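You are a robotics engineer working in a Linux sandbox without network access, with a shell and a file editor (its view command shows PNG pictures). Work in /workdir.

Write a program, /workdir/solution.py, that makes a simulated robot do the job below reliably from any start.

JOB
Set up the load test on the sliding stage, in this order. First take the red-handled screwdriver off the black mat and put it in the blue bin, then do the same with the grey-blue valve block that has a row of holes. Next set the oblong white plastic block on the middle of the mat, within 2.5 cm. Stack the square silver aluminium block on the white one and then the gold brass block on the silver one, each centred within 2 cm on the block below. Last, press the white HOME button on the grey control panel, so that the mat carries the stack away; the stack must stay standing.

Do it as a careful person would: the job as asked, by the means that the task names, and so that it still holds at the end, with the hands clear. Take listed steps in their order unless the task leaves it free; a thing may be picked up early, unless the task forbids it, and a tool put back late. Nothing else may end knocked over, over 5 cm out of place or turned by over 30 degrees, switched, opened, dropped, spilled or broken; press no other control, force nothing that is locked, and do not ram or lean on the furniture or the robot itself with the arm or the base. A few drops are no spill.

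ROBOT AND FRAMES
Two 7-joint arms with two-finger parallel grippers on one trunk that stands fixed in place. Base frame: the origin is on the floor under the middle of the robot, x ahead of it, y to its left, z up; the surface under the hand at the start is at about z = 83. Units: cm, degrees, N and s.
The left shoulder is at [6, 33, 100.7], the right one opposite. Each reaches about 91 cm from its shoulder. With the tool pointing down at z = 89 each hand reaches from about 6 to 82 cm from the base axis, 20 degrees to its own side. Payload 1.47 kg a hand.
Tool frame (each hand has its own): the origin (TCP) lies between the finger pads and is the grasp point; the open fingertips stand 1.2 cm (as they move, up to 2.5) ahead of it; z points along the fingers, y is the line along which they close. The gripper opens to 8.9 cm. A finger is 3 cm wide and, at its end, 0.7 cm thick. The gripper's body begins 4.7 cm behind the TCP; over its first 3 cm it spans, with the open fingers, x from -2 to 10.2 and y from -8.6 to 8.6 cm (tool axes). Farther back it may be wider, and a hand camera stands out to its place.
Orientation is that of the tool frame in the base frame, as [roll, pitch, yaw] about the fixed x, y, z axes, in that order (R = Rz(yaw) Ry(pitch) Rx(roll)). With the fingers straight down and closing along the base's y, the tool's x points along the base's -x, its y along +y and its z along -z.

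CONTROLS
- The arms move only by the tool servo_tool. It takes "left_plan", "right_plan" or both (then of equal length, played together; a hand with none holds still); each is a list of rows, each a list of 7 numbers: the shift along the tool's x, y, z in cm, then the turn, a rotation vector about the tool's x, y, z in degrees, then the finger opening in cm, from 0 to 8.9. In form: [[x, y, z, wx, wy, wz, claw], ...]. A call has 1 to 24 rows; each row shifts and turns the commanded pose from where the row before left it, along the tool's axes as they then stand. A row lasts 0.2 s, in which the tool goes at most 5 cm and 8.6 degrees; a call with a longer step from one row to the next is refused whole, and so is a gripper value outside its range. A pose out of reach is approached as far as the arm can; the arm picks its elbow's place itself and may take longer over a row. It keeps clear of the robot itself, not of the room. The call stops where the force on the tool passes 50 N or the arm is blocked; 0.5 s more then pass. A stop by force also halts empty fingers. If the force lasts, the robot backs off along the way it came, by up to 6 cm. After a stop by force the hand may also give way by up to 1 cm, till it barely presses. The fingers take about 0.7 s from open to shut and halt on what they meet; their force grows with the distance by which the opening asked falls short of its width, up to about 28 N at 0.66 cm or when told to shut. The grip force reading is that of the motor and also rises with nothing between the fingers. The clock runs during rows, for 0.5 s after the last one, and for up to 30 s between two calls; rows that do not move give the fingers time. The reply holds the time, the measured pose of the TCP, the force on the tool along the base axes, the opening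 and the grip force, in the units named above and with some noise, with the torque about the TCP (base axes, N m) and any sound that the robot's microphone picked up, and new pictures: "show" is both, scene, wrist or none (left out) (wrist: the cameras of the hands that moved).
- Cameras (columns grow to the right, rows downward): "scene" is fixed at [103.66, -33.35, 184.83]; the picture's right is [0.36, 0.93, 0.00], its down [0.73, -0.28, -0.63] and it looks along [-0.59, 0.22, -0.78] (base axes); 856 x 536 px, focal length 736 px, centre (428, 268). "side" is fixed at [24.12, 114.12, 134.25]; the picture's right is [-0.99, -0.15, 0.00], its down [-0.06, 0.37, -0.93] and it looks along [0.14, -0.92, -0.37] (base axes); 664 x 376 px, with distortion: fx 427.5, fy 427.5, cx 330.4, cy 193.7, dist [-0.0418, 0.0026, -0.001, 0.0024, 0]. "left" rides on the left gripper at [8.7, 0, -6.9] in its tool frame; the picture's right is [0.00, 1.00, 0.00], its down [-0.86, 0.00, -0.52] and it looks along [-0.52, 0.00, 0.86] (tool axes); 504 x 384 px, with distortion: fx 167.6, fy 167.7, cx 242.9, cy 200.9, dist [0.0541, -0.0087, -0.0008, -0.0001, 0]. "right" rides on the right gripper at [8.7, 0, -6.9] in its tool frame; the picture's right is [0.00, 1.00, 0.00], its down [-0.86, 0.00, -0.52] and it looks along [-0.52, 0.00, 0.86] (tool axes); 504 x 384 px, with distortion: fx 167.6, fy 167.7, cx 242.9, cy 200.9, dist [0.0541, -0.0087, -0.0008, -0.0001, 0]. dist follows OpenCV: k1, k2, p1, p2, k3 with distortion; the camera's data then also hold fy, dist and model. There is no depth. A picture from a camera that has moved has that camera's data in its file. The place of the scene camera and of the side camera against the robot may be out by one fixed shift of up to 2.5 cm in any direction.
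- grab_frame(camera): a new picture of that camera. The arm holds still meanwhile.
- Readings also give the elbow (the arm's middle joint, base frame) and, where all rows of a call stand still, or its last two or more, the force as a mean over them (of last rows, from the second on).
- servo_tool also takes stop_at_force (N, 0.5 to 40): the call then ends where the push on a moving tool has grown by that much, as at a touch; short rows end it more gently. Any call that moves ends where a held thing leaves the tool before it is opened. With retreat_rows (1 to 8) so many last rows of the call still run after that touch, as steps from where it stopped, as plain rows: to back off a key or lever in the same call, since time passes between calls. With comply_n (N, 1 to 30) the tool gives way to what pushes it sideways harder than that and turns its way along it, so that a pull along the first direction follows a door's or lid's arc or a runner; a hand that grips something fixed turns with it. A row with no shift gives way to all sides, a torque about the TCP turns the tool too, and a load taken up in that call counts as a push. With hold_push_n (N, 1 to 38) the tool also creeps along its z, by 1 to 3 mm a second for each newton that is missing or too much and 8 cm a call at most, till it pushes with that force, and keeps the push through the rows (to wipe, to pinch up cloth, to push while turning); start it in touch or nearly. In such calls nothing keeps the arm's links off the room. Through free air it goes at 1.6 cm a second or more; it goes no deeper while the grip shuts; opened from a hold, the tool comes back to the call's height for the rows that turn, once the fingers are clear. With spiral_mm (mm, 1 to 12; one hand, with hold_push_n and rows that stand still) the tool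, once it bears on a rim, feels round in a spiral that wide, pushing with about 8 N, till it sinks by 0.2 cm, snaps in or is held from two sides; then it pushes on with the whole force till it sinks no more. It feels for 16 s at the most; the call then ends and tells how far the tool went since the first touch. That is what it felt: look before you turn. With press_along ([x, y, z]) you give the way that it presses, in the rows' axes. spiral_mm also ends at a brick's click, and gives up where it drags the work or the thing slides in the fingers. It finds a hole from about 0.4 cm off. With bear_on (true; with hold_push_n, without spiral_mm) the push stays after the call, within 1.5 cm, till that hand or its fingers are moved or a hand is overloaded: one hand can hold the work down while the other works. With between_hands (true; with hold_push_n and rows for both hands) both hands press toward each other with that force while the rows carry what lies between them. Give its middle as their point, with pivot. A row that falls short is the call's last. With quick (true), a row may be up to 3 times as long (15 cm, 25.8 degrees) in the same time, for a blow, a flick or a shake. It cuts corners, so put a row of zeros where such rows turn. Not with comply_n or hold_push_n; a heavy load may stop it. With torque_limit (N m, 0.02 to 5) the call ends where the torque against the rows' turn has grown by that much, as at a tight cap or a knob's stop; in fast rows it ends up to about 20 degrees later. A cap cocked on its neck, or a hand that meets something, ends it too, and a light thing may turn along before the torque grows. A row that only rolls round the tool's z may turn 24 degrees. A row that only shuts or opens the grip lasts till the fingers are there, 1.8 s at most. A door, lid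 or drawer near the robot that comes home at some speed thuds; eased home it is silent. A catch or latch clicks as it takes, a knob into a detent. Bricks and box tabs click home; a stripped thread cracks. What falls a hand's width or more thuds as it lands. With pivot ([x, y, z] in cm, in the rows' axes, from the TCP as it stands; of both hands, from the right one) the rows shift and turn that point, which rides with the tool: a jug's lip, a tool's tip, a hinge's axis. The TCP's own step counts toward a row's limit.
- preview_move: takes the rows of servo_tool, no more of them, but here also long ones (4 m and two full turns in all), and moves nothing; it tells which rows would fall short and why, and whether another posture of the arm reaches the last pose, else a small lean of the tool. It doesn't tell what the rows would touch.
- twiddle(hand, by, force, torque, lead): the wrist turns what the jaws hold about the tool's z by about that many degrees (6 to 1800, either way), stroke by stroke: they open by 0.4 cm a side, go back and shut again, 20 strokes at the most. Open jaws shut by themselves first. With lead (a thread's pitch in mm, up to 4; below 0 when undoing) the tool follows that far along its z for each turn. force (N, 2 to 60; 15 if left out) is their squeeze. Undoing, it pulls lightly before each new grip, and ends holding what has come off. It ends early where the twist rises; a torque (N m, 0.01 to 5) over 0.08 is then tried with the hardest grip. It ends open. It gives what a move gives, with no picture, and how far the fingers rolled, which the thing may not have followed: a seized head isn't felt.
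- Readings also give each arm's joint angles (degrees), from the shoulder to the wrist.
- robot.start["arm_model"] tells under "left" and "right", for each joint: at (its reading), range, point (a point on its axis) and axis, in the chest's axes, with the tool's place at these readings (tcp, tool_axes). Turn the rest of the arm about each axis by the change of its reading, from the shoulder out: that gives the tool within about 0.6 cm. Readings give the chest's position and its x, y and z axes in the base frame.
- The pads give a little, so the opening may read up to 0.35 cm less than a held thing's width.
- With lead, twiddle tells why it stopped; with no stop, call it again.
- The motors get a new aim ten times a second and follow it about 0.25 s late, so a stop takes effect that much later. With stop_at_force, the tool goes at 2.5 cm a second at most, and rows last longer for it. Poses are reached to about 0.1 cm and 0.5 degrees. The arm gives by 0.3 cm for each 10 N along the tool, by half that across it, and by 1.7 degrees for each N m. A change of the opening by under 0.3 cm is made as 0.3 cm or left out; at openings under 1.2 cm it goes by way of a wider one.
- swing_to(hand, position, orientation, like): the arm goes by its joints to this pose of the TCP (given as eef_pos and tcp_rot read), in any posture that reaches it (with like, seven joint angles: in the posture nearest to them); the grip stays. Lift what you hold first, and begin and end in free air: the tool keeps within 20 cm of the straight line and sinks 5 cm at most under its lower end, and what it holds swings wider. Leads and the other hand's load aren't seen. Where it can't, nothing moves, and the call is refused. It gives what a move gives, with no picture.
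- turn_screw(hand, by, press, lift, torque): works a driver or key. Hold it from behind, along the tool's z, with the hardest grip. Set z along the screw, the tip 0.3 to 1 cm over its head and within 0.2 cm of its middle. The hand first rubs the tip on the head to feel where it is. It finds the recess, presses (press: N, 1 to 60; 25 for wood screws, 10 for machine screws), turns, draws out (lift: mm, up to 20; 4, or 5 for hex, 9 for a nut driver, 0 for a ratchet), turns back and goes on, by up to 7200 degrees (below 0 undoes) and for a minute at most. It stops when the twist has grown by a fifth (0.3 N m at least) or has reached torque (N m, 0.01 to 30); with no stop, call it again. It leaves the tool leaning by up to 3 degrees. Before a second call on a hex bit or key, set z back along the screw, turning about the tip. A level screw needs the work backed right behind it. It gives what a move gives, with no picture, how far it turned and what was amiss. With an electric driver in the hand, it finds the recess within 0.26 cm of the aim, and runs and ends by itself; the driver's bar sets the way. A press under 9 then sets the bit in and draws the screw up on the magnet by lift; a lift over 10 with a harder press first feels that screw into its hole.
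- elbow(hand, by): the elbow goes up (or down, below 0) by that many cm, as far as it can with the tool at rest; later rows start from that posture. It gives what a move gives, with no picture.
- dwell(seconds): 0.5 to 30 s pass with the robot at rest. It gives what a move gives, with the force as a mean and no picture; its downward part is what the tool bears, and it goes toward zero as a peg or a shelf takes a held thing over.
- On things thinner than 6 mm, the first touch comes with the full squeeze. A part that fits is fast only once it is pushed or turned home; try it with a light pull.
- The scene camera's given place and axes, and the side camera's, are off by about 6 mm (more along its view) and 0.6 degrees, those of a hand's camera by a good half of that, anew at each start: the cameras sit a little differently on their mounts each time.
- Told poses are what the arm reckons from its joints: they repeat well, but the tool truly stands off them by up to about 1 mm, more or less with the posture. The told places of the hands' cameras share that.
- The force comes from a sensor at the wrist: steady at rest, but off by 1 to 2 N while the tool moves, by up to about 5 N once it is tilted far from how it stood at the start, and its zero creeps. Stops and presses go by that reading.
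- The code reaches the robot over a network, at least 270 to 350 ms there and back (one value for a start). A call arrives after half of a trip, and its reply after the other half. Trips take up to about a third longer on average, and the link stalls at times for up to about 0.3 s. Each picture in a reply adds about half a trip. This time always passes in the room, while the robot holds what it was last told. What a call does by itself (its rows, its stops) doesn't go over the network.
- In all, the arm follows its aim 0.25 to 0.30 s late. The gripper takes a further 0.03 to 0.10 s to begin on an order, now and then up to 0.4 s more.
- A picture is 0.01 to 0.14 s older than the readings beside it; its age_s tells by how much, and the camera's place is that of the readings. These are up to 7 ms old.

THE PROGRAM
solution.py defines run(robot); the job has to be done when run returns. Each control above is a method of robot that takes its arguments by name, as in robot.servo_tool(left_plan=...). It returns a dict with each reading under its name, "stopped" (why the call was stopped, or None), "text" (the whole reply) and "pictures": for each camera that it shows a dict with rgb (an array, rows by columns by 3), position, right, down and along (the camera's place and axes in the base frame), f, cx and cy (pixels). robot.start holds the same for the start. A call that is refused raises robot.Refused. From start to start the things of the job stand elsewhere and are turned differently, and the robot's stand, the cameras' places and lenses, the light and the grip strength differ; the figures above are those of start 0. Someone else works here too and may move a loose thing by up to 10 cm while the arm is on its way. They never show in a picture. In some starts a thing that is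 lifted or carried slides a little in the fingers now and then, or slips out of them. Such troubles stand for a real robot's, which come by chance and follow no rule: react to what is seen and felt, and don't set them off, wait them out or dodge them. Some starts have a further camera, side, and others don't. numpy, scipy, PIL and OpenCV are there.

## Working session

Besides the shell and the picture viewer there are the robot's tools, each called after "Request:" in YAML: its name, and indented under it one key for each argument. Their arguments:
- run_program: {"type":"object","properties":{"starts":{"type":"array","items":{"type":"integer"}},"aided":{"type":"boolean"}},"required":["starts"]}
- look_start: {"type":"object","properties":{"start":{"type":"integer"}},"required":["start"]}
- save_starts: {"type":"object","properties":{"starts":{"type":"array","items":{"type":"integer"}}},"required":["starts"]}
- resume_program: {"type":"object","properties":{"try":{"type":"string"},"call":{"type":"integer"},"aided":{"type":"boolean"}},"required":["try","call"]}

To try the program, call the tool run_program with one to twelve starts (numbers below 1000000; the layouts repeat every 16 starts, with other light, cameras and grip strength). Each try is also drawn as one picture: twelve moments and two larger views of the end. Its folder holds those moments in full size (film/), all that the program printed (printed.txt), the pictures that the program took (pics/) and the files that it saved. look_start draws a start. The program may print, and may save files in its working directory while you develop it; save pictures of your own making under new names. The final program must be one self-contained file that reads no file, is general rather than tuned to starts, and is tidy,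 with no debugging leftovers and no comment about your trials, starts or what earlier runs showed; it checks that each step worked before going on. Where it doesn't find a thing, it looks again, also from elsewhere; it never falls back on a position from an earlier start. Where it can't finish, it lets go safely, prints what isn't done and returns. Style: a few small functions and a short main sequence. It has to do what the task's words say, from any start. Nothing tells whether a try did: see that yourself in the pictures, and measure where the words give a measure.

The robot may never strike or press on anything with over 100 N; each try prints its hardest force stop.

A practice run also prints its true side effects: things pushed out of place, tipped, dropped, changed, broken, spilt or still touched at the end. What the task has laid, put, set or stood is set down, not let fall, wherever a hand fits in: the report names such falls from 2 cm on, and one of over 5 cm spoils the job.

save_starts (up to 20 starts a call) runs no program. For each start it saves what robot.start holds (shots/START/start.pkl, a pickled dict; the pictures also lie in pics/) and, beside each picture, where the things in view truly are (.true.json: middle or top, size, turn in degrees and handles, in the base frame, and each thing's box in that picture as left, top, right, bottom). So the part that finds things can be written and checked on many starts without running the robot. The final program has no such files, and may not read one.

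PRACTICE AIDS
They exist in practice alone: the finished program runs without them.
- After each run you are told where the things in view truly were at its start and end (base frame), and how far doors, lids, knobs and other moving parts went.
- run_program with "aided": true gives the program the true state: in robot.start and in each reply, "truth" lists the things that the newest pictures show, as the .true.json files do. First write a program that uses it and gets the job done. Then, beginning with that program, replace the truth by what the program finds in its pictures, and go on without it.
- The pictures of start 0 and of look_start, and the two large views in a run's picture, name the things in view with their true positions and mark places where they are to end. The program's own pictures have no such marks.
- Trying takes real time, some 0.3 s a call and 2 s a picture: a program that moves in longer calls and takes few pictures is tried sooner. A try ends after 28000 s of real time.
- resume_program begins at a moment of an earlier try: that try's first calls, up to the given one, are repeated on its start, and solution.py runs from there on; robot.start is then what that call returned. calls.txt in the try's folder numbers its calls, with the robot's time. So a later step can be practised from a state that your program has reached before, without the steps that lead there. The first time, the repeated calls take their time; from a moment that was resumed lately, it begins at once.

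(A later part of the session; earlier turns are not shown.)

Request:
run_program:
  starts: [3]
  aided: true

```text
start 3: the program ran to its end; ended at 168 s after 46 calls; force stops 0; side effects: none; picture: runs/012_start3/film.png
truly, at the start (base frame, cm): screwdriver middle [66.5, 16.2, 92.6], turned -90.0 degrees; parts bin middle [33.7, 50.4, 86.7], turned 63.0 degrees; valve block middle [56.5, 18.2, 93.5], turned -90.0 degrees; nylon test block middle [42.7, -12.0, 85.0], turned 46.0 degrees; black mat top [64.5, 26.2, 91.5], turned -90.0 degrees; aluminium test block middle [55.6, 27.5, 85.0], turned -86.0 degrees; brass test block middle [34.0, -7.7, 84.7], turned 35.0 degrees; home button middle [27.0, -37.0, 89.6], slid to -0.0 (shut 0.0, open 0.4); teach button middle [32.0, -28.0, 89.6], slid to -0.0 (shut 0.0, open 0.4); jog left button middle [27.0, -28.0, 89.6], slid to -0.0 (shut 0.0, open 0.4); recall button middle [32.0, -32.5, 89.6], slid to -0.0 (shut 0.0, open 0.4); jog right button middle [27.0, -32.5, 89.6], slid to -0.0 (shut 0.0, open 0.4)
truly, at the end (base frame, cm): screwdriver middle [66.5, 16.2, 92.6], turned -90.0 degrees; parts bin middle [33.7, 50.4, 86.7], turned 63.0 degrees; valve block middle [56.5, 18.2, 93.5], turned -90.0 degrees; nylon test block middle [42.7, -12.0, 85.0], turned 46.0 degrees; black mat top [64.5, 26.2, 91.5], turned -90.0 degrees; aluminium test block middle [55.6, 27.5, 85.0], turned -86.0 degrees; brass test block middle [34.0, -7.7, 84.7], turned 35.0 degrees; home button middle [27.0, -37.0, 89.6], slid to -0.0 (shut 0.0, open 0.4); emergency stop middle [28.0, -48.0, 91.1], slid to 0.0 (shut 0.0, open 0.8); speed selector middle [32.2, -42.2, 90.1], turned to 0.0 degrees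 (shut 0.0, open 60.0); stage power switch middle [37.2, -48.0, 90.1], turned to 60.0 degrees (shut 0.0, open 60.0); cycle button middle [27.0, -41.5, 89.6], slid to -0.0 (shut 0.0, open 0.4); reset button middle [32.0, -37.0, 89.6], slid to -0.0 (shut 0.0, open 0.4); recall button middle [32.0, -32.5, 89.6], slid to -0.0 (shut 0.0, open 0.4); jog right button middle [27.0, -32.5, 89.6], slid to -0.0 (shut 0.0, open 0.4); stage control panel plug middle [36.8, -69.0, 93.0], turned -90.0 degrees
truly, parts that move: home button slides from 0 (shut) to 4 (open) mm: -0 at the start, -0 to -0 on the way, -0 at the end; teach button slides from 0 (shut) to 4 (open) mm: -0 at the start, -0 to -0 on the way, -0 at the end; jog left button slides from 0 (shut) to 4 (open) mm: -0 at the start, -0 to -0 on the way, -0 at the end; recall button slides from 0 (shut) to 4 (open) mm: -0 at the start, -0 to -0 on the way, -0 at the end; jog right button slides from 0 (shut) to 4 (open) mm: -0 at the start, -0 to -0 on the way, -0 at the end; reset button slides from 0 (shut) to 4 (open) mm: -0 at the start, -0 to -0 on the way, -0 at the end; speed selector turns from 0 (shut) to 60 (open) degrees: 0 at the start, 0 to 0 on the way, 0 at the end; cycle button slides from 0 (shut) to 4 (open) mm: -0 at the start, -0 to -0 on the way, -0 at the end
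```

```bash
cd /workdir/runs; cut -c1-190 012_start3/log.txt
```

```text
[11] go [40. 16. 97. 70.  5.]  left [40. 16. 97. 70.  5.] [ 22. -16.   6. 133.  -4.  64. -80.]
[16] go [ 44.   27.7  86.5 180.  -65. ]  left [ 44.  28.  86. 180. -65.] [ 71.  39. -51. 176.   9. -78.  36.]
[19] go [ 44.   27.7 106.  180.  -65. ]  left [ 44.  28. 106. 180. -65.] [ 80. -45. -32. 162.  79. -61. -70.]
[19] steep unfold ok left [ 38.  33. 118.  50.  -0.] [  17.  -27.  -11.  106.   -5.  100. -124.]
[26] go [38. 24. 96. 59. 33.]  left [38. 24. 96. 59. 33.] [ 15. -28.  19. 148. -27.  62. -76.]
[32] go [ 44.   27.7  86.5 180.  -65. ]  left [ 44.  28.  86. 180. -65.] [ 60.  32. -39. 175.  14. -78.  26.]
[35] go [ 44.   27.7 106.  180.  -65. ]  left [ 44.  28. 106. 180. -65.] [ 79. -45. -31. 162.  79. -60. -69.]
[37] go [ 52.   27.7 112.  180.  -65. ]  left [ 52.  28. 112. 180. -65.] [ 81. -36. -40. 141.  83. -51. -84.]
[37] steep far unfold ok left [ 38.  33. 118.  50.  -0.] [  17.  -27.  -11.  106.   -5.  100. -124.]
[46] go [ 64.  26. 105. 180.   0.]  left [ 64.  26. 105. 180.   0.] [12. 23. -7. 74.  3. 84.  6.]
[51] go [ 44.   27.7  86.5 180.  -65. ]  left [ 44.  28.  86. 180. -65.] [  56.  -27.  -54.  171. -161.   44.  148.]
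[53] go [ 44.   27.7 106.  180.  -65. ]  left [ 44.  28. 106. 180. -65.] [ 18. -52. -18. 165. -96.  12.  85.]
[53] steep unfold ok left [ 38.  33. 118.  50.  -0.] [  17.  -27.  -12.  106.   -5.  100. -124.]
[66] go [ 50.  20. 105. 270.   0.]  left [ 50.  20. 105. 270.  -0.] [ -4.  -4.  20. 108.   1.  76. 105.]
[72] go [ 44.   27.7  86.5 180.  -65. ]  left [ 44.  28.  86. 180. -65.] [  55.  -26.  -51.  171. -159.   44.  149.]
[75] go [ 44.   27.7 106.  180.  -65. ]  left [ 44.  28. 106. 180. -65.] [ 18. -52. -18. 165. -95.  12.  85.]
[77] go [ 52.   27.7 112.  180.  -65. ]  left [ 52.  28. 112. 180. -65.] [ 23. -35. -21. 147. -87.  10.  78.]
[77] steep far unfold ok left [ 38.  33. 118.  50.  -0.] [  17.  -26.  -11.  106.   -5.  100. -124.]
[86] go [ 38. -20. 110. -30.   0.]  right [ 38. -20. 110. -30.   0.] [  27.  -26.   -4.  120.   -2.   86. -126.]
[94] go [ 44.   27.7  86.5 180.  -65. ]  right [  44.   28.   86. -180.  -65.] [117.  82. -74.  85.  14.  33.  79.]
[97] go [ 44.   27.7 106.  180.  -65. ]  right [  44.   28.  106. -180.  -65.] [117.  66. -83.  80.  10.  44.  65.]
[97] steep unfold ok right [ 38. -33. 118. -50.   0.] [  16.  -27.  -11.  106.   -5.  100. -124.]
[105] go [ 38. -10. 110.  30.   0.]  right [ 38. -10. 110.  30.  -0.] [  40.  -16.   -3.  112.   -1.   85. -174.]
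[115] go [ 44.   27.7  86.5 180.  -65. ]  right [  44.   28.   87. -180.  -65.] [116.  82. -74.  85.  14.  33.  78.]
[118] go [ 44.   27.7 106.  180.  -65. ]  right [  44.   28.  106. -180.  -65.] [117.  67. -83.  79.  10.  44.  65.]
[120] go [ 52.  10. 112. 180. -65.]  right [  52.   10.  112. -180.  -65.] [127.  52. -95. 112.   7.  22.  50.]
[120] steep far unfold ok right [ 38. -33. 118. -50.  -0.] [  17.  -27.  -11.  106.   -5.  100. -124.]
[133] go [ 38.   0. 110.  90.   0.]  right [  38.    0.  110. -270.   -0.] [  4.  -4.  40.  99.   3.  84. 134.]
[138] go [ 44.   27.7  86.5 180.  -65. ]  right [  44.   28.   86. -180.  -65.] [ 54.  52.  29.  81. -98.  75. 123.]
[140] go [ 44.   27.7 106.  180.  -65. ]  right [  44.   28.  106. -180.  -65.] [ 52.  38.  34.  74. -88.  80. 104.]
[140] steep unfold ok right [ 38. -33. 118. -50.  -0.] [  17.  -27.  -11.  106.   -5.  100. -124.]
[152] go [ 38.  10. 110. 150.   0.]  right [  38.   10.  110. -210.   -0.] [32. 14. 26. 79. -6. 88. 87.]
[155] go [ 44.   27.7  86.5 180.  -65. ]  right [  44.   28.   87. -180.  -65.] [ 67.  49.   8.  79. -84.  65. 122.]
[158] go [ 44.   27.7 106.  180.  -65. ]  right [  44.   28.  106. -180.  -65.] [ 64.  34.  13.  76. -77.  71. 103.]
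[160] go [ 52.  10. 112. 180. -65.]  right [  52.   10.  112. -180.  -65.] [ 48.   6.   8. 106. -76.  52.  99.]
[160] steep far unfold ok right [ 38. -33. 118. -50.  -0.] [  16.  -27.  -11.  106.   -5.  100. -124.]
```

```bash
cd /workdir/dev && cat mk.sh && cat p1_geometry.py && cat p3_arm.py
```

```text
#!/bin/bash
cd /workdir/dev; cat p[0-9]_*.py > sol.py
if [ "$1" = final ]; then cp sol.py ../solution.py; else cat sol.py dbg.py $1 > ../solution.py; fi
"""Set up the load test on the sliding stage: clear the mat, stack three blocks on it, press HOME.

Things are found by fitting boxes of their size to the edges in the hand cameras' pictures. Viewpoints,
grips and set-down moves are searched for by how well the hand clears its surroundings.
A pose of a hand is [x, y, z, heading, pitch]: the hand camera looks toward the heading, and the fingers
lean that way by the pitch. Units are cm, degrees and N.
"""
from collections import namedtuple
from contextlib import suppress
from functools import partial
from itertools import permutations, product

import cv2
import numpy as np
from scipy.spatial.transform import Rotation

BENCH, BIN_FLOOR, BUTTON_TOP, MAT_TOP = 83.0, 83.4, 90.0, 91.5
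WORK_AREA = ((15, 92), (-45, 70))
OPEN = 8.9
CELL = 0.25
UP = np.array([0, 0, 1.0, 0, 0])
CORE = np.array(list(product((-0.3, 0, 0.3), repeat=3)))
RANDOM = np.random.default_rng(0)

# Where each thing has to go, in the order of the job.
GOALS = {"screwdriver": "bin", "valve": "bin", "white": "mat", "silver": "white", "brass": "silver"}
STACK = ("white", "silver", "brass")
# The screwdriver's box is its handle, with x toward the tip.
SIZES = {"mat": (30, 34, 1), "bin": (22, 15, 7.5), "screwdriver": (10.4, 2.4, 2.2), "valve": (7.6, 2.8, 4),
         "white": (6, 4, 4), "silver": (5, 5, 4), "brass": (4, 4, 3.5)}
COLOURS = {
    "mat": lambda L, a, b: (L < 50) & (np.hypot(a, b) < 10),
    "bin": lambda L, a, b: (b < -10) & (a > 0),
    "screwdriver": lambda L, a, b: (a > 16) & (a > 0.9 * b),
    "valve": lambda L, a, b: (b < 0) & (a < 1) & (L > 35),
    "white": lambda L, a, b: (L > 45) & (np.hypot(a, b) < 24),
    "silver": lambda L, a, b: np.hypot(a, b) < 16,
    "brass": lambda L, a, b: (b > 10) & (a < 0.4 * b) | (L > 80) & (a < -1) | (L > 97),
    "wood": lambda L, a, b: (L > 35) & (a > 0) & (b > 24),
}
# The panel's caps by their place from HOME, with their colours.
BUTTONS = {
    (0, 0): lambda L, a, b: (L > 65) & (np.hypot(a, b) < 20),
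    (0, -4.5): lambda L, a, b: (a < -15) & (b > 0),
    (5, 4.5): lambda L, a, b: b < -14,
    (5, 9): lambda L, a, b: (b > 35) & (a < 0.25 * b),
    (0, 9): lambda L, a, b: (L < 45) & (np.hypot(a, b) < 12),
}


class Setback(Exception):
    """A step went wrong; it can be tried again after a new look round."""


class Unfinished(Exception):
    """The job cannot be carried on."""


# ---------------------------------------------------------------- geometry

def turn(axis, degrees):
    vectors = np.multiply.outer(degrees, np.eye(3)[axis])
    return Rotation.from_rotvec(vectors.reshape(-1, 3), degrees=True).as_matrix().reshape(*vectors.shape, 3)


def wrapped(degrees, period=360):
    return (degrees + period / 2) % period - period / 2


def tool_axes(poses):
    return turn(2, poses[..., 3]) @ turn(1, 180 - poses[..., 4])


def swept(poses, points):
    """Points of the tool frame in the base frame, at each of the poses."""
    return poses[..., None, :3] + points @ tool_axes(poses).swapaxes(-1, -2)


def ahead(heading):
    """The change of a pose by 1 cm toward the heading."""
    return np.stack([np.cos(np.radians(heading)), np.sin(np.radians(heading)), *[0 * heading] * 3], -1)


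def spaced(poses, stride=4.5):
    """The way through the poses in steps of at most stride cm and 7.5 degrees."""
    way = [poses[0]]
    for a, b in zip(poses, poses[1:]):
        steps = max(np.linalg.norm((b - a)[:3]) / stride, np.linalg.norm((b - a)[3:]) / 7.5)
        way.extend(np.linspace(a, b, int(steps) + 2)[1:])
    return np.array(way)


class Box(namedtuple("Box", "centre axes size")):
    @classmethod
    def upright(cls, centre, size, yaw=0.0):
        return cls(np.array(centre, float), turn(2, yaw), np.array(size, float))

    @classmethod
    def spanning(cls, *spans):
        return cls.upright(np.mean(spans, axis=1), abs(np.ptp(spans, axis=1)))

    @property
    def yaw(self):
        return np.degrees(np.arctan2(self.axes[1, 0], self.axes[0, 0]))

    @property
    def foot(self):
        return self.centre[2] - self.size[2] / 2

    @property
    def top(self):
        return self.centre[2] + self.size[2] / 2

    def carried(self, origin, axes):
        """This box, given in the frame of origin and axes, in the base frame."""
        return Box(origin + axes @ self.centre, axes @ self.axes, self.size)

    def seen_from(self, origin, axes):
        return self.carried(-origin @ axes, axes.T)

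    def turned(self, yaw):
        return Box.upright(self.centre, self.size, self.yaw + yaw)

    def part(self, *spans):
        return Box.spanning(*spans).carried(self.centre, self.axes)

    def at(self, fractions):
        return self.centre + (fractions * self.size) @ self.axes.T

    def outline(self, spacing=1.5):
        """Points along the edges."""
        grid = np.array(list(product(*(np.linspace(-0.5, 0.5, int(s / spacing) + 2) for s in self.size))))
        return self.at(grid[(abs(grid) == 0.5).sum(1) > 1])

    def beyond(self, points):
        return abs((points - self.centre) @ self.axes) - self.size / 2

    def distance(self, points):
        """Signed: below 0 inside the box."""
        x, y, z = np.moveaxis(self.beyond(points), -1, 0)
        return np.sqrt(x.clip(0) ** 2 + y.clip(0) ** 2 + z.clip(0) ** 2) + np.maximum(np.maximum(x, y), z).clip(None, 0)

    def hides(self, eye, points, margin=0.15):
        start, ray = (eye - self.centre) @ self.axes, (points - eye) @ self.axes + 1e-9
        a, b = ((side * (self.size / 2 + margin) - start) / ray for side in (-1, 1))
        return np.minimum(a, b).max(-1).clip(0) < np.maximum(a, b).min(-1).clip(None, 0.97)


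def apart(a, b):
    return np.linalg.norm((a.centre - b.centre)[:2])


def overlap(a, b):
    return min(a.distance(b.at(CORE)).min(), b.distance(a.at(CORE)).min()) < 0


def on_top(things, name):
    """The loose things that stand above this one."""
    return [other for other in GOALS if name in GOALS and other in things and
            things[other].foot > things[name].centre[2] and things[other].foot < things[name].top + 0.5 and
            apart(things[other], things[name]) < 4]


def solids(name, box):
    """The boxes that a thing fills: the mat with its rail, the bin's walls, the panel with its tall parts."""
    if name == "mat":
        return [box, box.part((-3.7, 4.3), (-15, 75), (-8, -0.5))]
    if name == "bin":
        walls = [((10.4, 12), (-8, 8)), ((-11.5, 11.5), (6.8, 8.4))]
        return [box.part(*side * np.array(wall), (-3.75, 3.75)) for wall in walls for side in (-1, 1)]
    if name == "panel":
        return [box.part((-3.7, 14.4), (-15, 12.5), (-7.4, 0)), box.part((-3.7, 14.4), (-17, 14.5), (-7.4, -6.6)),
                box.part((10.5, 14.4), (-15, 10.5), (0, 3)), box.part((-2, 11), (-15, -7.5), (0, 3))]
    if name == "screwdriver":
        return [box, box.part((5.2, 14.8), (-0.3, 0.3), (-0.3, 0.3))]
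    return [box]


def obstacles(things, *without):
    return [part for name, box in things.items() if name not in without for part in solids(name, box)]


# The bench and the robot's own mast and arm bases.
FIXED = [Box.spanning((15, 200), (-200, 200), (0, BENCH)), Box.spanning((-5, 5), (-5, 5), (0, 200)),
         Box.spanning((-2, 14), (25, 41), (0, 108)), Box.spanning((-2, 14), (-41, -25), (0, 108))]
# A finger with its links, from the inner edge of its tip; the rest of the hand, in the tool frame.
FINGER = [Box.spanning((-1.5, 1.5), (0, out), span)
          for out, span in ((0.8, (-1.8, 0)), (1.3, (-4.2, -1.8)), (2.8, (-5.8, -4.2)), (4.5, (-8.5, -5.8)))]
BODY = [Box.spanning((-2, 2.4), (-5.3, 5.3), (-7.7, -4.7)), Box.spanning((-3.4, 4.1), (-5.6, 5.6), (-15, -7.7)),
        Box.spanning((-5.8, -3.4), (-2, 2), (-12, -7.7)), Box.spanning((-4.5, 4.5), (-4.5, 4.5), (-29, -15)),
        Box.spanning((7.4, 11), (-2.2, 2.2), (-10.5, -6.2))]
FINGER_POINTS = np.unique(np.vstack([part.outline(1.6) for part in FINGER]).round(2), axis=0)
BODY_POINTS = np.vstack([part.outline(0.3 * abs(part.centre[2])) for part in BODY])


def fingertip(gap):
    """The inner edge of the +y finger's tip in the tool frame; it swings on 5.5 cm links."""
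    return np.stack([0 * gap, gap / 2, np.sqrt(5.5 ** 2 - (gap / 2 - 0.9) ** 2) - 3.0], -1)


def hand_parts(gap):
    """The fingers and the palm, in the tool frame."""
    return [BODY[0], *(part._replace(centre=(part.centre + fingertip(gap)) * (1, side, 1))
                       for part in FINGER for side in (-1, 1))]


def hand_points(gap):
    finger = FINGER_POINTS + fingertip(gap)[..., None, :]
    return np.concatenate([finger, finger * (1, -1, 1), BODY_POINTS + 0 * finger[..., :1, :]], -2)


# ---------------------------------------------------------------- arms

class Arm:
    """One arm with its hand and camera. While it holds a thing, held is that thing's box in the tool frame."""

    def __init__(self, robot, side):
        self.robot, self.side, self.reply = robot, side, robot.start
        self.sign = 1 if side == "left" else -1
        self.shoulder = np.add(robot.start["chest position"], robot.start["arm_model"][side]["point"][0])
        self.opening, self.holding, self.held = OPEN, None, None
        self.camera_shift, self.missed = np.zeros(3), []

    def reading(self, name):
        return np.array(self.reply[f"{self.side}_{name}"], float)

    def frame(self):
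        return self.reading("eef_pos"), Rotation.from_euler("xyz", self.reading("tcp_rot"), degrees=True).as_matrix()

    def pose(self):
        tcp, tool = self.frame()
        return self.wound(np.r_[tcp, np.degrees(np.arctan2([-tool[0, 1], -tool[2, 0]], [tool[1, 1], -tool[2, 2]]))])

    def load(self):
        return solids(self.holding, self.held) if self.holding else []

    def points(self):
        return np.vstack([hand_points(self.reading("finger_gap")), *(part.outline() for part in self.load())])

    def bearing(self, poses):
        return np.degrees(np.arctan2(poses[..., 1] - self.shoulder[1], poses[..., 0] - self.shoulder[0]))

    def twist(self, poses):
        """About how far the wrist is turned from the middle of its range."""
        return wrapped(poses[..., 3] - self.bearing(poses) - 170 * self.sign)

    def wound(self, poses):
        """The poses with their headings counted as the wrist turns."""
        heading = self.twist(poses) + self.bearing(poses) + 170 * self.sign
        return np.concatenate([poses[..., :3], heading[..., None], poses[..., 4:]], -1)

    def strain(self, poses):
        """Near 0 for easy poses; 1 at the limits of reach and wrist, and where the arm has failed before."""
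        along = tool_axes(poses)[..., 2]
        wrist = poses[..., :3] - 24.7 * along - self.shoulder
        span = np.hypot((wrist * along).sum(-1), np.linalg.norm(np.cross(wrist, along), axis=-1) - 7.6)
        limits = np.exp([(span - 65) / 1.2, (17 - span) / 2.5, (10 - wrist[..., 0]) / 2,
                         (abs(self.twist(poses)) - 160) / 6]).sum(0)
        return limits + sum(np.exp(-((wrapped(poses - pose) / (6, 6, 6, 40, 20)) ** 2).sum(-1)) for pose in self.missed)

    def contorted(self):
        """Whether the upper arm or the forearm has rolled over."""
        return abs(self.reading("joint angles")[[2, 4]]).max() > 115

    def detour(self, poses):
        """A small cost for the way to the poses."""
        return np.linalg.norm((self.wound(poses) - self.pose()) / (200, 200, 200, 900, 900), axis=-1)

    def play(self, rows, **options):
        options[f"{self.side}_plan"] = [[*map(float, row), self.opening] for row in rows]
        self.reply = self.robot.servo_tool(**options)
        if self.holding and (self.reading("finger_gap") < 1.5 or "left the tool" in (self.reply["stopped"] or "")):
            name, self.holding = self.holding, None
            raise Setback(f"the {name} slipped out of the fingers")
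        return self.reply["stopped"]

    def steer(self, poses, stride=4.5, **options):
        """Go through the poses; gives the reason if the move was stopped."""
        way = spaced([self.pose(), *self.wound(np.array(poses))], stride)
        places, axes = way[:, :3], tool_axes(way)
        places[0], axes[0] = self.frame()
        turns = Rotation.from_matrix(axes[:-1].swapaxes(1, 2) @ axes[1:]).as_rotvec(degrees=True)
        rows = np.c_[np.einsum("nji,nj->ni", axes[:-1], np.diff(places, axis=0)), turns]
        for first in range(0, len(rows), 24):
            if stopped := self.play(rows[first:first + 24], **options):
                return stopped

    def move(self, poses, **options):
        stopped = self.steer(poses, **options)
        if (abs(wrapped(self.pose() - poses[-1])) > (1.2, 1.2, 1.2, 5, 5)).any():
            self.missed.append(poses[-1])
            raise Setback("the hand met something" if stopped else "a pose was out of reach")

    def set_fingers(self, opening):
        self.opening = float(opening)
        self.play(np.zeros((3, 6)))

    def look(self):
        self.play(np.zeros((1, 6)), show="wrist")
        return View(self.reply["pictures"][self.side], *self.frame(), self.reading("finger_gap"), self.camera_shift,
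                    self.load())

    def unfold(self):
        """Take the elbow-up posture that all other moves start from."""
        rotation = Rotation.from_matrix(tool_axes(np.array([0, 0, 0, 50 * self.sign, 0]))).as_euler("xyz", degrees=True)
        self.reply = self.robot.swing_to(hand=self.side, position=[38, 33 * self.sign, 118],
                                         orientation=rotation.tolist(), like=[15, -25, -10, 110, -5, 95, -120])
```

```bash
cd /workdir/dev && cat p4_plan.py && cat p5_find.py
```

```text
# ---------------------------------------------------------------- planning

def search(cost, *bounds, count=600):
    """The least cost within the bounds and the values that give it, by ever narrower random trials."""
    low, high = np.array(bounds, float).T
    trials = RANDOM.uniform(low, high, (count, len(low)))
    for spread in np.geomspace(0.2, 0.01, 9):
        costs = cost(*trials.T)
        best = trials[np.argsort(costs)[:8]]
        near = np.repeat(best, count // 40, 0)
        trials = np.r_[best, (near + RANDOM.normal(0, spread, near.shape) * (high - low)).clip(low, high)]
    return costs.min(), best[:1].T


def risk(points, boxes, room=0.35):
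    """For each trial's points: 1 for each box that they touch, fading as they clear it by more than room."""
    points = points.reshape(len(points), -1, 3)
    low, high = points.min((0, 1)) - 6 * room, points.max((0, 1)) + 6 * room
    total = np.zeros(len(points))
    for box in boxes:
        reach = abs(box.axes) @ box.size / 2
        if (box.centre + reach > low).all() and (box.centre - reach < high).all():
            total += np.exp(-box.distance(points).min(1) / room)
    return total


def route(arm, things, goal):
    """Up, round the shoulder and down to the goal, no higher than it takes to be well clear."""
    ends = arm.wound(np.array([arm.pose(), goal]))
    radius, bearing = np.linalg.norm((ends - np.r_[arm.shoulder, 0, 0])[:, :2], axis=1), arm.bearing(ends)
    count = len(spaced(ends, 4.2))
    way = np.linspace(*ends, count)
    way[:, :2] = arm.shoulder[:2] + np.linspace(*radius, count)[:, None] * ahead(np.linspace(*bearing, count))[:, :2]
    for height in np.arange(BENCH, 112):
        way[:, 2] = way[:, 2].clip(height)
        if risk(swept(spaced(way, 1.5), arm.points())[None], FIXED[:1] + obstacles(things), 1) < 0.12:
            break
    return [*way, goal]


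def plan_view(arm, things, spots, wanted, *without):
    """The safe pose from which the hand camera best sees the wanted spots."""
    occluders, points = obstacles(things, *without), arm.points()
    unknown = [Box.spanning((15, 200), (-200, 200), (0, BENCH + 8)), things["mat"].part((-15, 15), (-17, 17), (0, 4.5))]
    camera, right, down, along = np.array([[8.7, 0, -6.9], [0, 1, 0], [-0.86, 0, -0.52], [-0.52, 0, 0.86]])
    in_the_way = arm.load() + hand_parts(arm.reading("finger_gap"))[3:5]

    def cost(*values):
        poses = np.stack(values, -1)
        eyes = swept(poses, camera[None])
        local = (spots - poses[:, None, :3]) @ tool_axes(poses)
        rays, distance = local - camera, np.linalg.norm(spots - eyes, axis=-1)
        aside = np.hypot(0.8 * rays @ right, rays @ down) / np.maximum(rays @ along, 0.01)
        hidden = np.any([box.hides(eyes, spots) for box in occluders] + [box.hides(camera, local, 1) for box in in_the_way], 0)
        steep = ((eyes - spots)[..., 2] / distance / 0.7).clip(0.01, 1) ** 0.5
        quality = ~hidden * steep * (1.5 - aside).clip(0, 1) * (20 / distance).clip(0, 1)
        return (-np.log(quality @ wanted / wanted.sum() + 0.01) + 3 * arm.strain(poses) + (poses[:, 4] / 80) ** 2 +
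                3 * risk(swept(poses, points), FIXED + unknown + obstacles(things), 0.8) + arm.detour(poses))

    middle = wanted @ spots / wanted.sum()
    return search(cost, (max(middle[0] - 35, 24), middle[0] + 15), (middle[1] - 35, middle[1] + 35),
                  (94, 118), (0, 360), (-35, 35), count=1000)[1][:, 0]


def plan_grip(arm, things, name, goal):
    """Cost, poses from hover to grip, and finger opening for taking a thing that is to go to the point goal."""
    box = things[name]
    floors = [other for other in FIXED + obstacles(things, name) if other.top < box.foot + 0.5]
    others = [other for other in FIXED + obstacles(things, name) if other.top >= box.foot + 0.5]
    outline = np.vstack([part.outline() for part in solids(name, box)])
    pad = np.array(list(product(np.linspace(-1.2, 1.2, 4), [0], np.linspace(-3.4, -0.3, 6))))
    hold = {"screwdriver": 0.75, "valve": 0.75}.get(name, 0.95)
    balance = box.centre + (box.axes[:, 0] if name == "screwdriver" else 0)

    def moves(face, skew, pitch, shift, height, slack, slant, length):
        heading, width = box.yaw + 90 * face + skew, box.size[1 - face % 2] + 0 * skew
        grip = np.c_[balance + np.outer(height, UP[:3]), heading, pitch] + shift[:, None] * ahead(heading)
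        back = length[:, None] * (np.sin(np.radians(slant))[:, None] * ahead(heading) + np.outer(np.cos(np.radians(slant)), UP))
        opening = np.minimum(OPEN, width + box.size[face % 2] * abs(np.sin(np.radians(skew))) + 2 * slack)
        return grip, back, opening, width

    def cost(face, skew, pitch, shift, height, slack, slant, length):
        grip, back, opening, width = moves(face, skew, pitch, shift, height, slack, slant, length)
        lifts = np.stack([0 * back, 0.25 * back, 0.6 * back, back, back + 4 * UP], 1)
        hand = swept(grip[:, None] + lifts, hand_points(opening)[:, None])
        pads = swept(grip, pad + fingertip(width)[:, None] * (0, 0, 1))
        covered = (0.5 - box.distance(pads)).clip(0, 1) + 1e-6
        lever = np.linalg.norm(((covered[..., None] * pads).sum(1) / covered.sum(1)[:, None] - balance)[:, :2], axis=1)
        arrivals = np.stack(np.broadcast_arrays(*goal, np.arange(0, 360, 20)[:, None], pitch), -1)
        gripping = np.concatenate([hand[:, 0], swept(grip, hand_points(width))], 1)
        return (risk(gripping, others) + risk(hand[:, 1:], others) + risk(gripping, floors, 0.12) + 0.3 * risk(hand, floors) +
                0.5 * risk(hand, [box]) + risk(outline + lifts[:, 2:, None, :3], [o for o in others if o.top > box.top]) +
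                arm.strain(grip) + 0.3 * arm.strain(grip + back) + arm.strain(arrivals).min(0) +
                1.5 * (covered.mean(1) / hold - 1) ** 2 + 0.03 * lever ** 2 + (skew / 35) ** 2 + (pitch / 130) ** 2 +
                (slant / 400) ** 2 + 0.004 * length + 0.2 * arm.detour(grip))

    faces = (0, 2) if GOALS[name] == "bin" else range(4)
    bounds = (-25, 25), (-65, 35), (-3.5, 3.5), (-1, 3.5), (0.5, 1.5), (-90, 90), (6, 14)
    found = []
    for count in (400, 1600):
        found += [(*search(partial(cost, face), *bounds, count=count), face) for face in faces]
        least, values, face = min(found, key=lambda trial: trial[0])
        if least < 0.6:
            break
    grip, back, opening, _ = (value[0] for value in moves(face, *values))
    return least, [grip + back, grip], opening


def plan_set_down(arm, things, level, area, wish, roomy=True):
    """Cost and poses from hover to rest for standing the held thing at this level, with its middle in the area.

    wish gives a further cost from the points of its outline at rest. Where it isn't roomy, the thing may go in tilted,
    slide ahead and be let go just short of the floor.
    """
    held, gap = arm.held, arm.reading("finger_gap")
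    outline = np.vstack([part.outline(0.9) for part in arm.load()])
    around = FIXED + obstacles(things)
    pitch = np.degrees(np.arctan2(-held.axes[0, 2], -held.axes[2, 2]))

    def moves(x, y, heading, tilt, slide, drop):
        rest = np.stack(np.broadcast_arrays(x, y, level + held.size[2] / 2 + drop, heading, pitch), -1)
        rest[:, :3] -= tool_axes(rest) @ held.centre
        low = rest + np.outer(tilt, (0, 0, 0, 0, 1)) - slide[:, None] * ahead(heading)
        low[:, 2] += level + drop + 1.2 - swept(low, outline)[..., 2].min(1)
        rise = 3 if roomy else 8
        return np.stack([low + rise * UP, low + 0.67 * rise * UP, low + 0.33 * rise * UP, low, (low + rest) / 2, rest], 1)

    def cost(x, y, heading, tilt, slide, drop):
        way = moves(x, y, heading, tilt, slide, drop)
        return (risk(swept(way, hand_points(gap + 1.2)), around) + arm.strain(way).max(1) +
                risk(swept(way, outline), [box for box in around if box.top > level + 0.5]) +
                wish(swept(way[:, -1], outline)) + arm.detour(way[:, 0]) + (tilt / 70) ** 2 + 0.02 * abs(slide) + 0.25 * drop)

    freedom = [(0, 0)] * 3 if roomy else [(-35, 35), (-7, 7), (0, 1.2)]
    least, values = min((search(cost, *area, (heading, heading + 90), *freedom, count=120 if roomy else 600)
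                         for heading in range(0, 360, 90)), key=lambda trial: trial[0])
    return least, moves(*values)[0]


# ---------------------------------------------------------------- finding things

# High poses that overlook the bench; each arm rests at its last one.
LOOKOUTS = {"right": np.array([(38, -20, 114, -30, 0), (32, -42, 112, -90, 0), (30, -48, 116, -80, 0)], float),
            "left": np.array([(42, 5, 112, 160, -20), (42, -12, 110, 45, 0), (36, 5, 110, 20, 0), (40, 30, 114, 110, 0),
                              (42, 42, 114, 55, 0)], float)}
# The likeness from which a thing counts as found.
SURE = 0.6


class Cell:
    """The robot's arms, the boxes of the things that stand about, the last boxes of the others, and views of the bench."""

    def __init__(self, robot):
        self.left, self.right = self.arms = Arm(robot, "left"), Arm(robot, "right")
        self.things, self.lost, self.overview = {}, {}, []

    def missing(self):
        return [name for name in SIZES if name not in [*self.things, self.left.holding, self.right.holding]]

    def go(self, arm, pose):
        if arm.contorted() and abs(pose[4]) < 40:
            arm.steer([np.r_[arm.pose()[:2], 116, arm.pose()[3:]]])
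            arm.unfold()
        arm.move(route(arm, self.things, pose), stride=3 if arm.holding else 4.5)


def candidates(cell, views, name):
    """Scored boxes for a thing: at its last place, and on anything that it may stand on."""
    things, others = cell.things, obstacles(cell.things, name)
    last, sizes, bounds = things.get(name, cell.lost.get(name)), {SIZES[name]}, np.array(WORK_AREA)
    if last and (on_top({**things, name: last}, name) or name in things and sight(views, last, others) < 0.3):
        return [(2, last)]
    found = [match(views, name, last, others, doubt=0.03)] if last else []
    if name in things:
        sizes, bounds = {tuple(last.size)}, np.array(around(last, 11 + last.size[0] / 2))
        if sight(views, last, others) * (0.55 - found[0][0]) < 0.1:
            found.append((SURE, last))
    elif last and name in ("valve", *STACK):
        sizes = {size for size in permutations(SIZES[name]) if size[0] >= size[1]}
    floors = [things[below] for below in ("mat", "white", "silver") if below in things and below != name and name in GOALS]
    floors.append(Box.spanning(*WORK_AREA, (0, MAT_TOP - 1 if name == "mat" else BENCH)))
    for floor, size in product(floors, sizes):
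        area = np.clip(around(floor, 3 + floor.size[1] / 2), *bounds.T[..., None])
        if np.ptp(area, axis=1).min() > size[0]:
            found += [(score * (1 if size == SIZES[name] else 0.9), box)
                      for score, box in sightings(views, name, size, floor.top, area, others)
                      if floor.beyond(box.centre)[:2].max() < 0.5]
    return found


def identify(cell, views, names):
    """Update the boxes of these things, the best matches first; one that doesn't show where it should is lost."""
    things = cell.things
    found = [(score, name, box) for name in names for score, box in candidates(cell, views, name)]
    cell.lost.update({name: things.pop(name) for name in names if name in things})
    for score, name, box in sorted(found, key=lambda sighting: -sighting[0]):
        taken = name in GOALS and any(overlap(box, things[other]) for other in GOALS if other in things)
        if score >= SURE and name not in things and not taken:
            things[name] = box


def look_over(cell, arm, spots, wanted, *without):
    cell.go(arm, plan_view(arm, cell.things, spots, wanted, *without))
    return arm.look()


def track(cell, view, name):
    """Update a thing's box from a view; gives how it has shifted."""
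    before = cell.things[name]
    identify(cell, [view], [name])
    if name not in cell.things:
        raise Setback(f"the {name} is not where it was")
    return cell.things[name].centre - before.centre


def inspect(cell, arm, name):
    """Look closely at a thing and update its box."""
    spots = cell.things[name].at(TOP_FACE[::5] * (1.6, 1.6, 1))
    track(cell, look_over(cell, arm, spots, np.ones(len(spots)), name), name)


def tour(cell, arm):
    """Views from about the arm's lookouts; the fingers in them also tell where its camera sits."""
    views = []
    for pose in LOOKOUTS[arm.side]:
        cell.go(arm, pose + RANDOM.uniform(-1, 1, 5) * (2, 2, 0, 10, 5))
        views.append(arm.look())
    shift = camera_shift(views)
    arm.camera_shift = arm.camera_shift + shift
    for view in views:
        view.eye = view.eye + view.tool @ shift
    return views


def explore(cell):
    """Find the panel, the mat and the bin from high above; gives the views."""
    cell.overview += tour(cell, cell.right) + tour(cell, cell.left)
    cell.things["panel"] = find_panel(cell.overview, ((10, 60), (-70, -10)))
    identify(cell, cell.overview, ["mat"])
    identify(cell, cell.overview, ["bin"])
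    if "mat" not in cell.things:
        raise Setback("the mat was not found")
    return list(cell.overview)


def survey(cell):
    """Look where least has been seen so far, below the left hand first, till every thing is found."""
    things, focus = cell.things, cell.left.pose()[:2]
    views = [] if "mat" in things and "panel" in things else explore(cell)
    spots = np.vstack([ground(((22, 85), (-35, 65)), BENCH + 4, 4).reshape(-1, 3),
                       ground(around(things["mat"], 14), MAT_TOP + 4, 4).reshape(-1, 3)])
    spots = spots[solids("mat", things["mat"])[1].distance(spots) > 2]
    interest = np.where(spots[:, 0] < things["mat"].centre[0] + 3, 0.05, 0.01)
    interest += (not views) * np.exp(-(np.linalg.norm(spots[:, :2] - focus, axis=1) / 12) ** 2)
    for _ in range(4):
        for _ in range(3):
            seen = sum(view.weight(spots, obstacles(things)) for view in views)
            views.append(look_over(cell, cell.left, spots, interest * np.exp(-2.5 * seen)))
        identify(cell, views, [name for name in SIZES if name in things] + cell.missing())
        identify(cell, views, cell.missing())
        if not cell.missing():
            return
    raise Unfinished(f"the {' and the '.join(cell.missing())} could not be found")
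```

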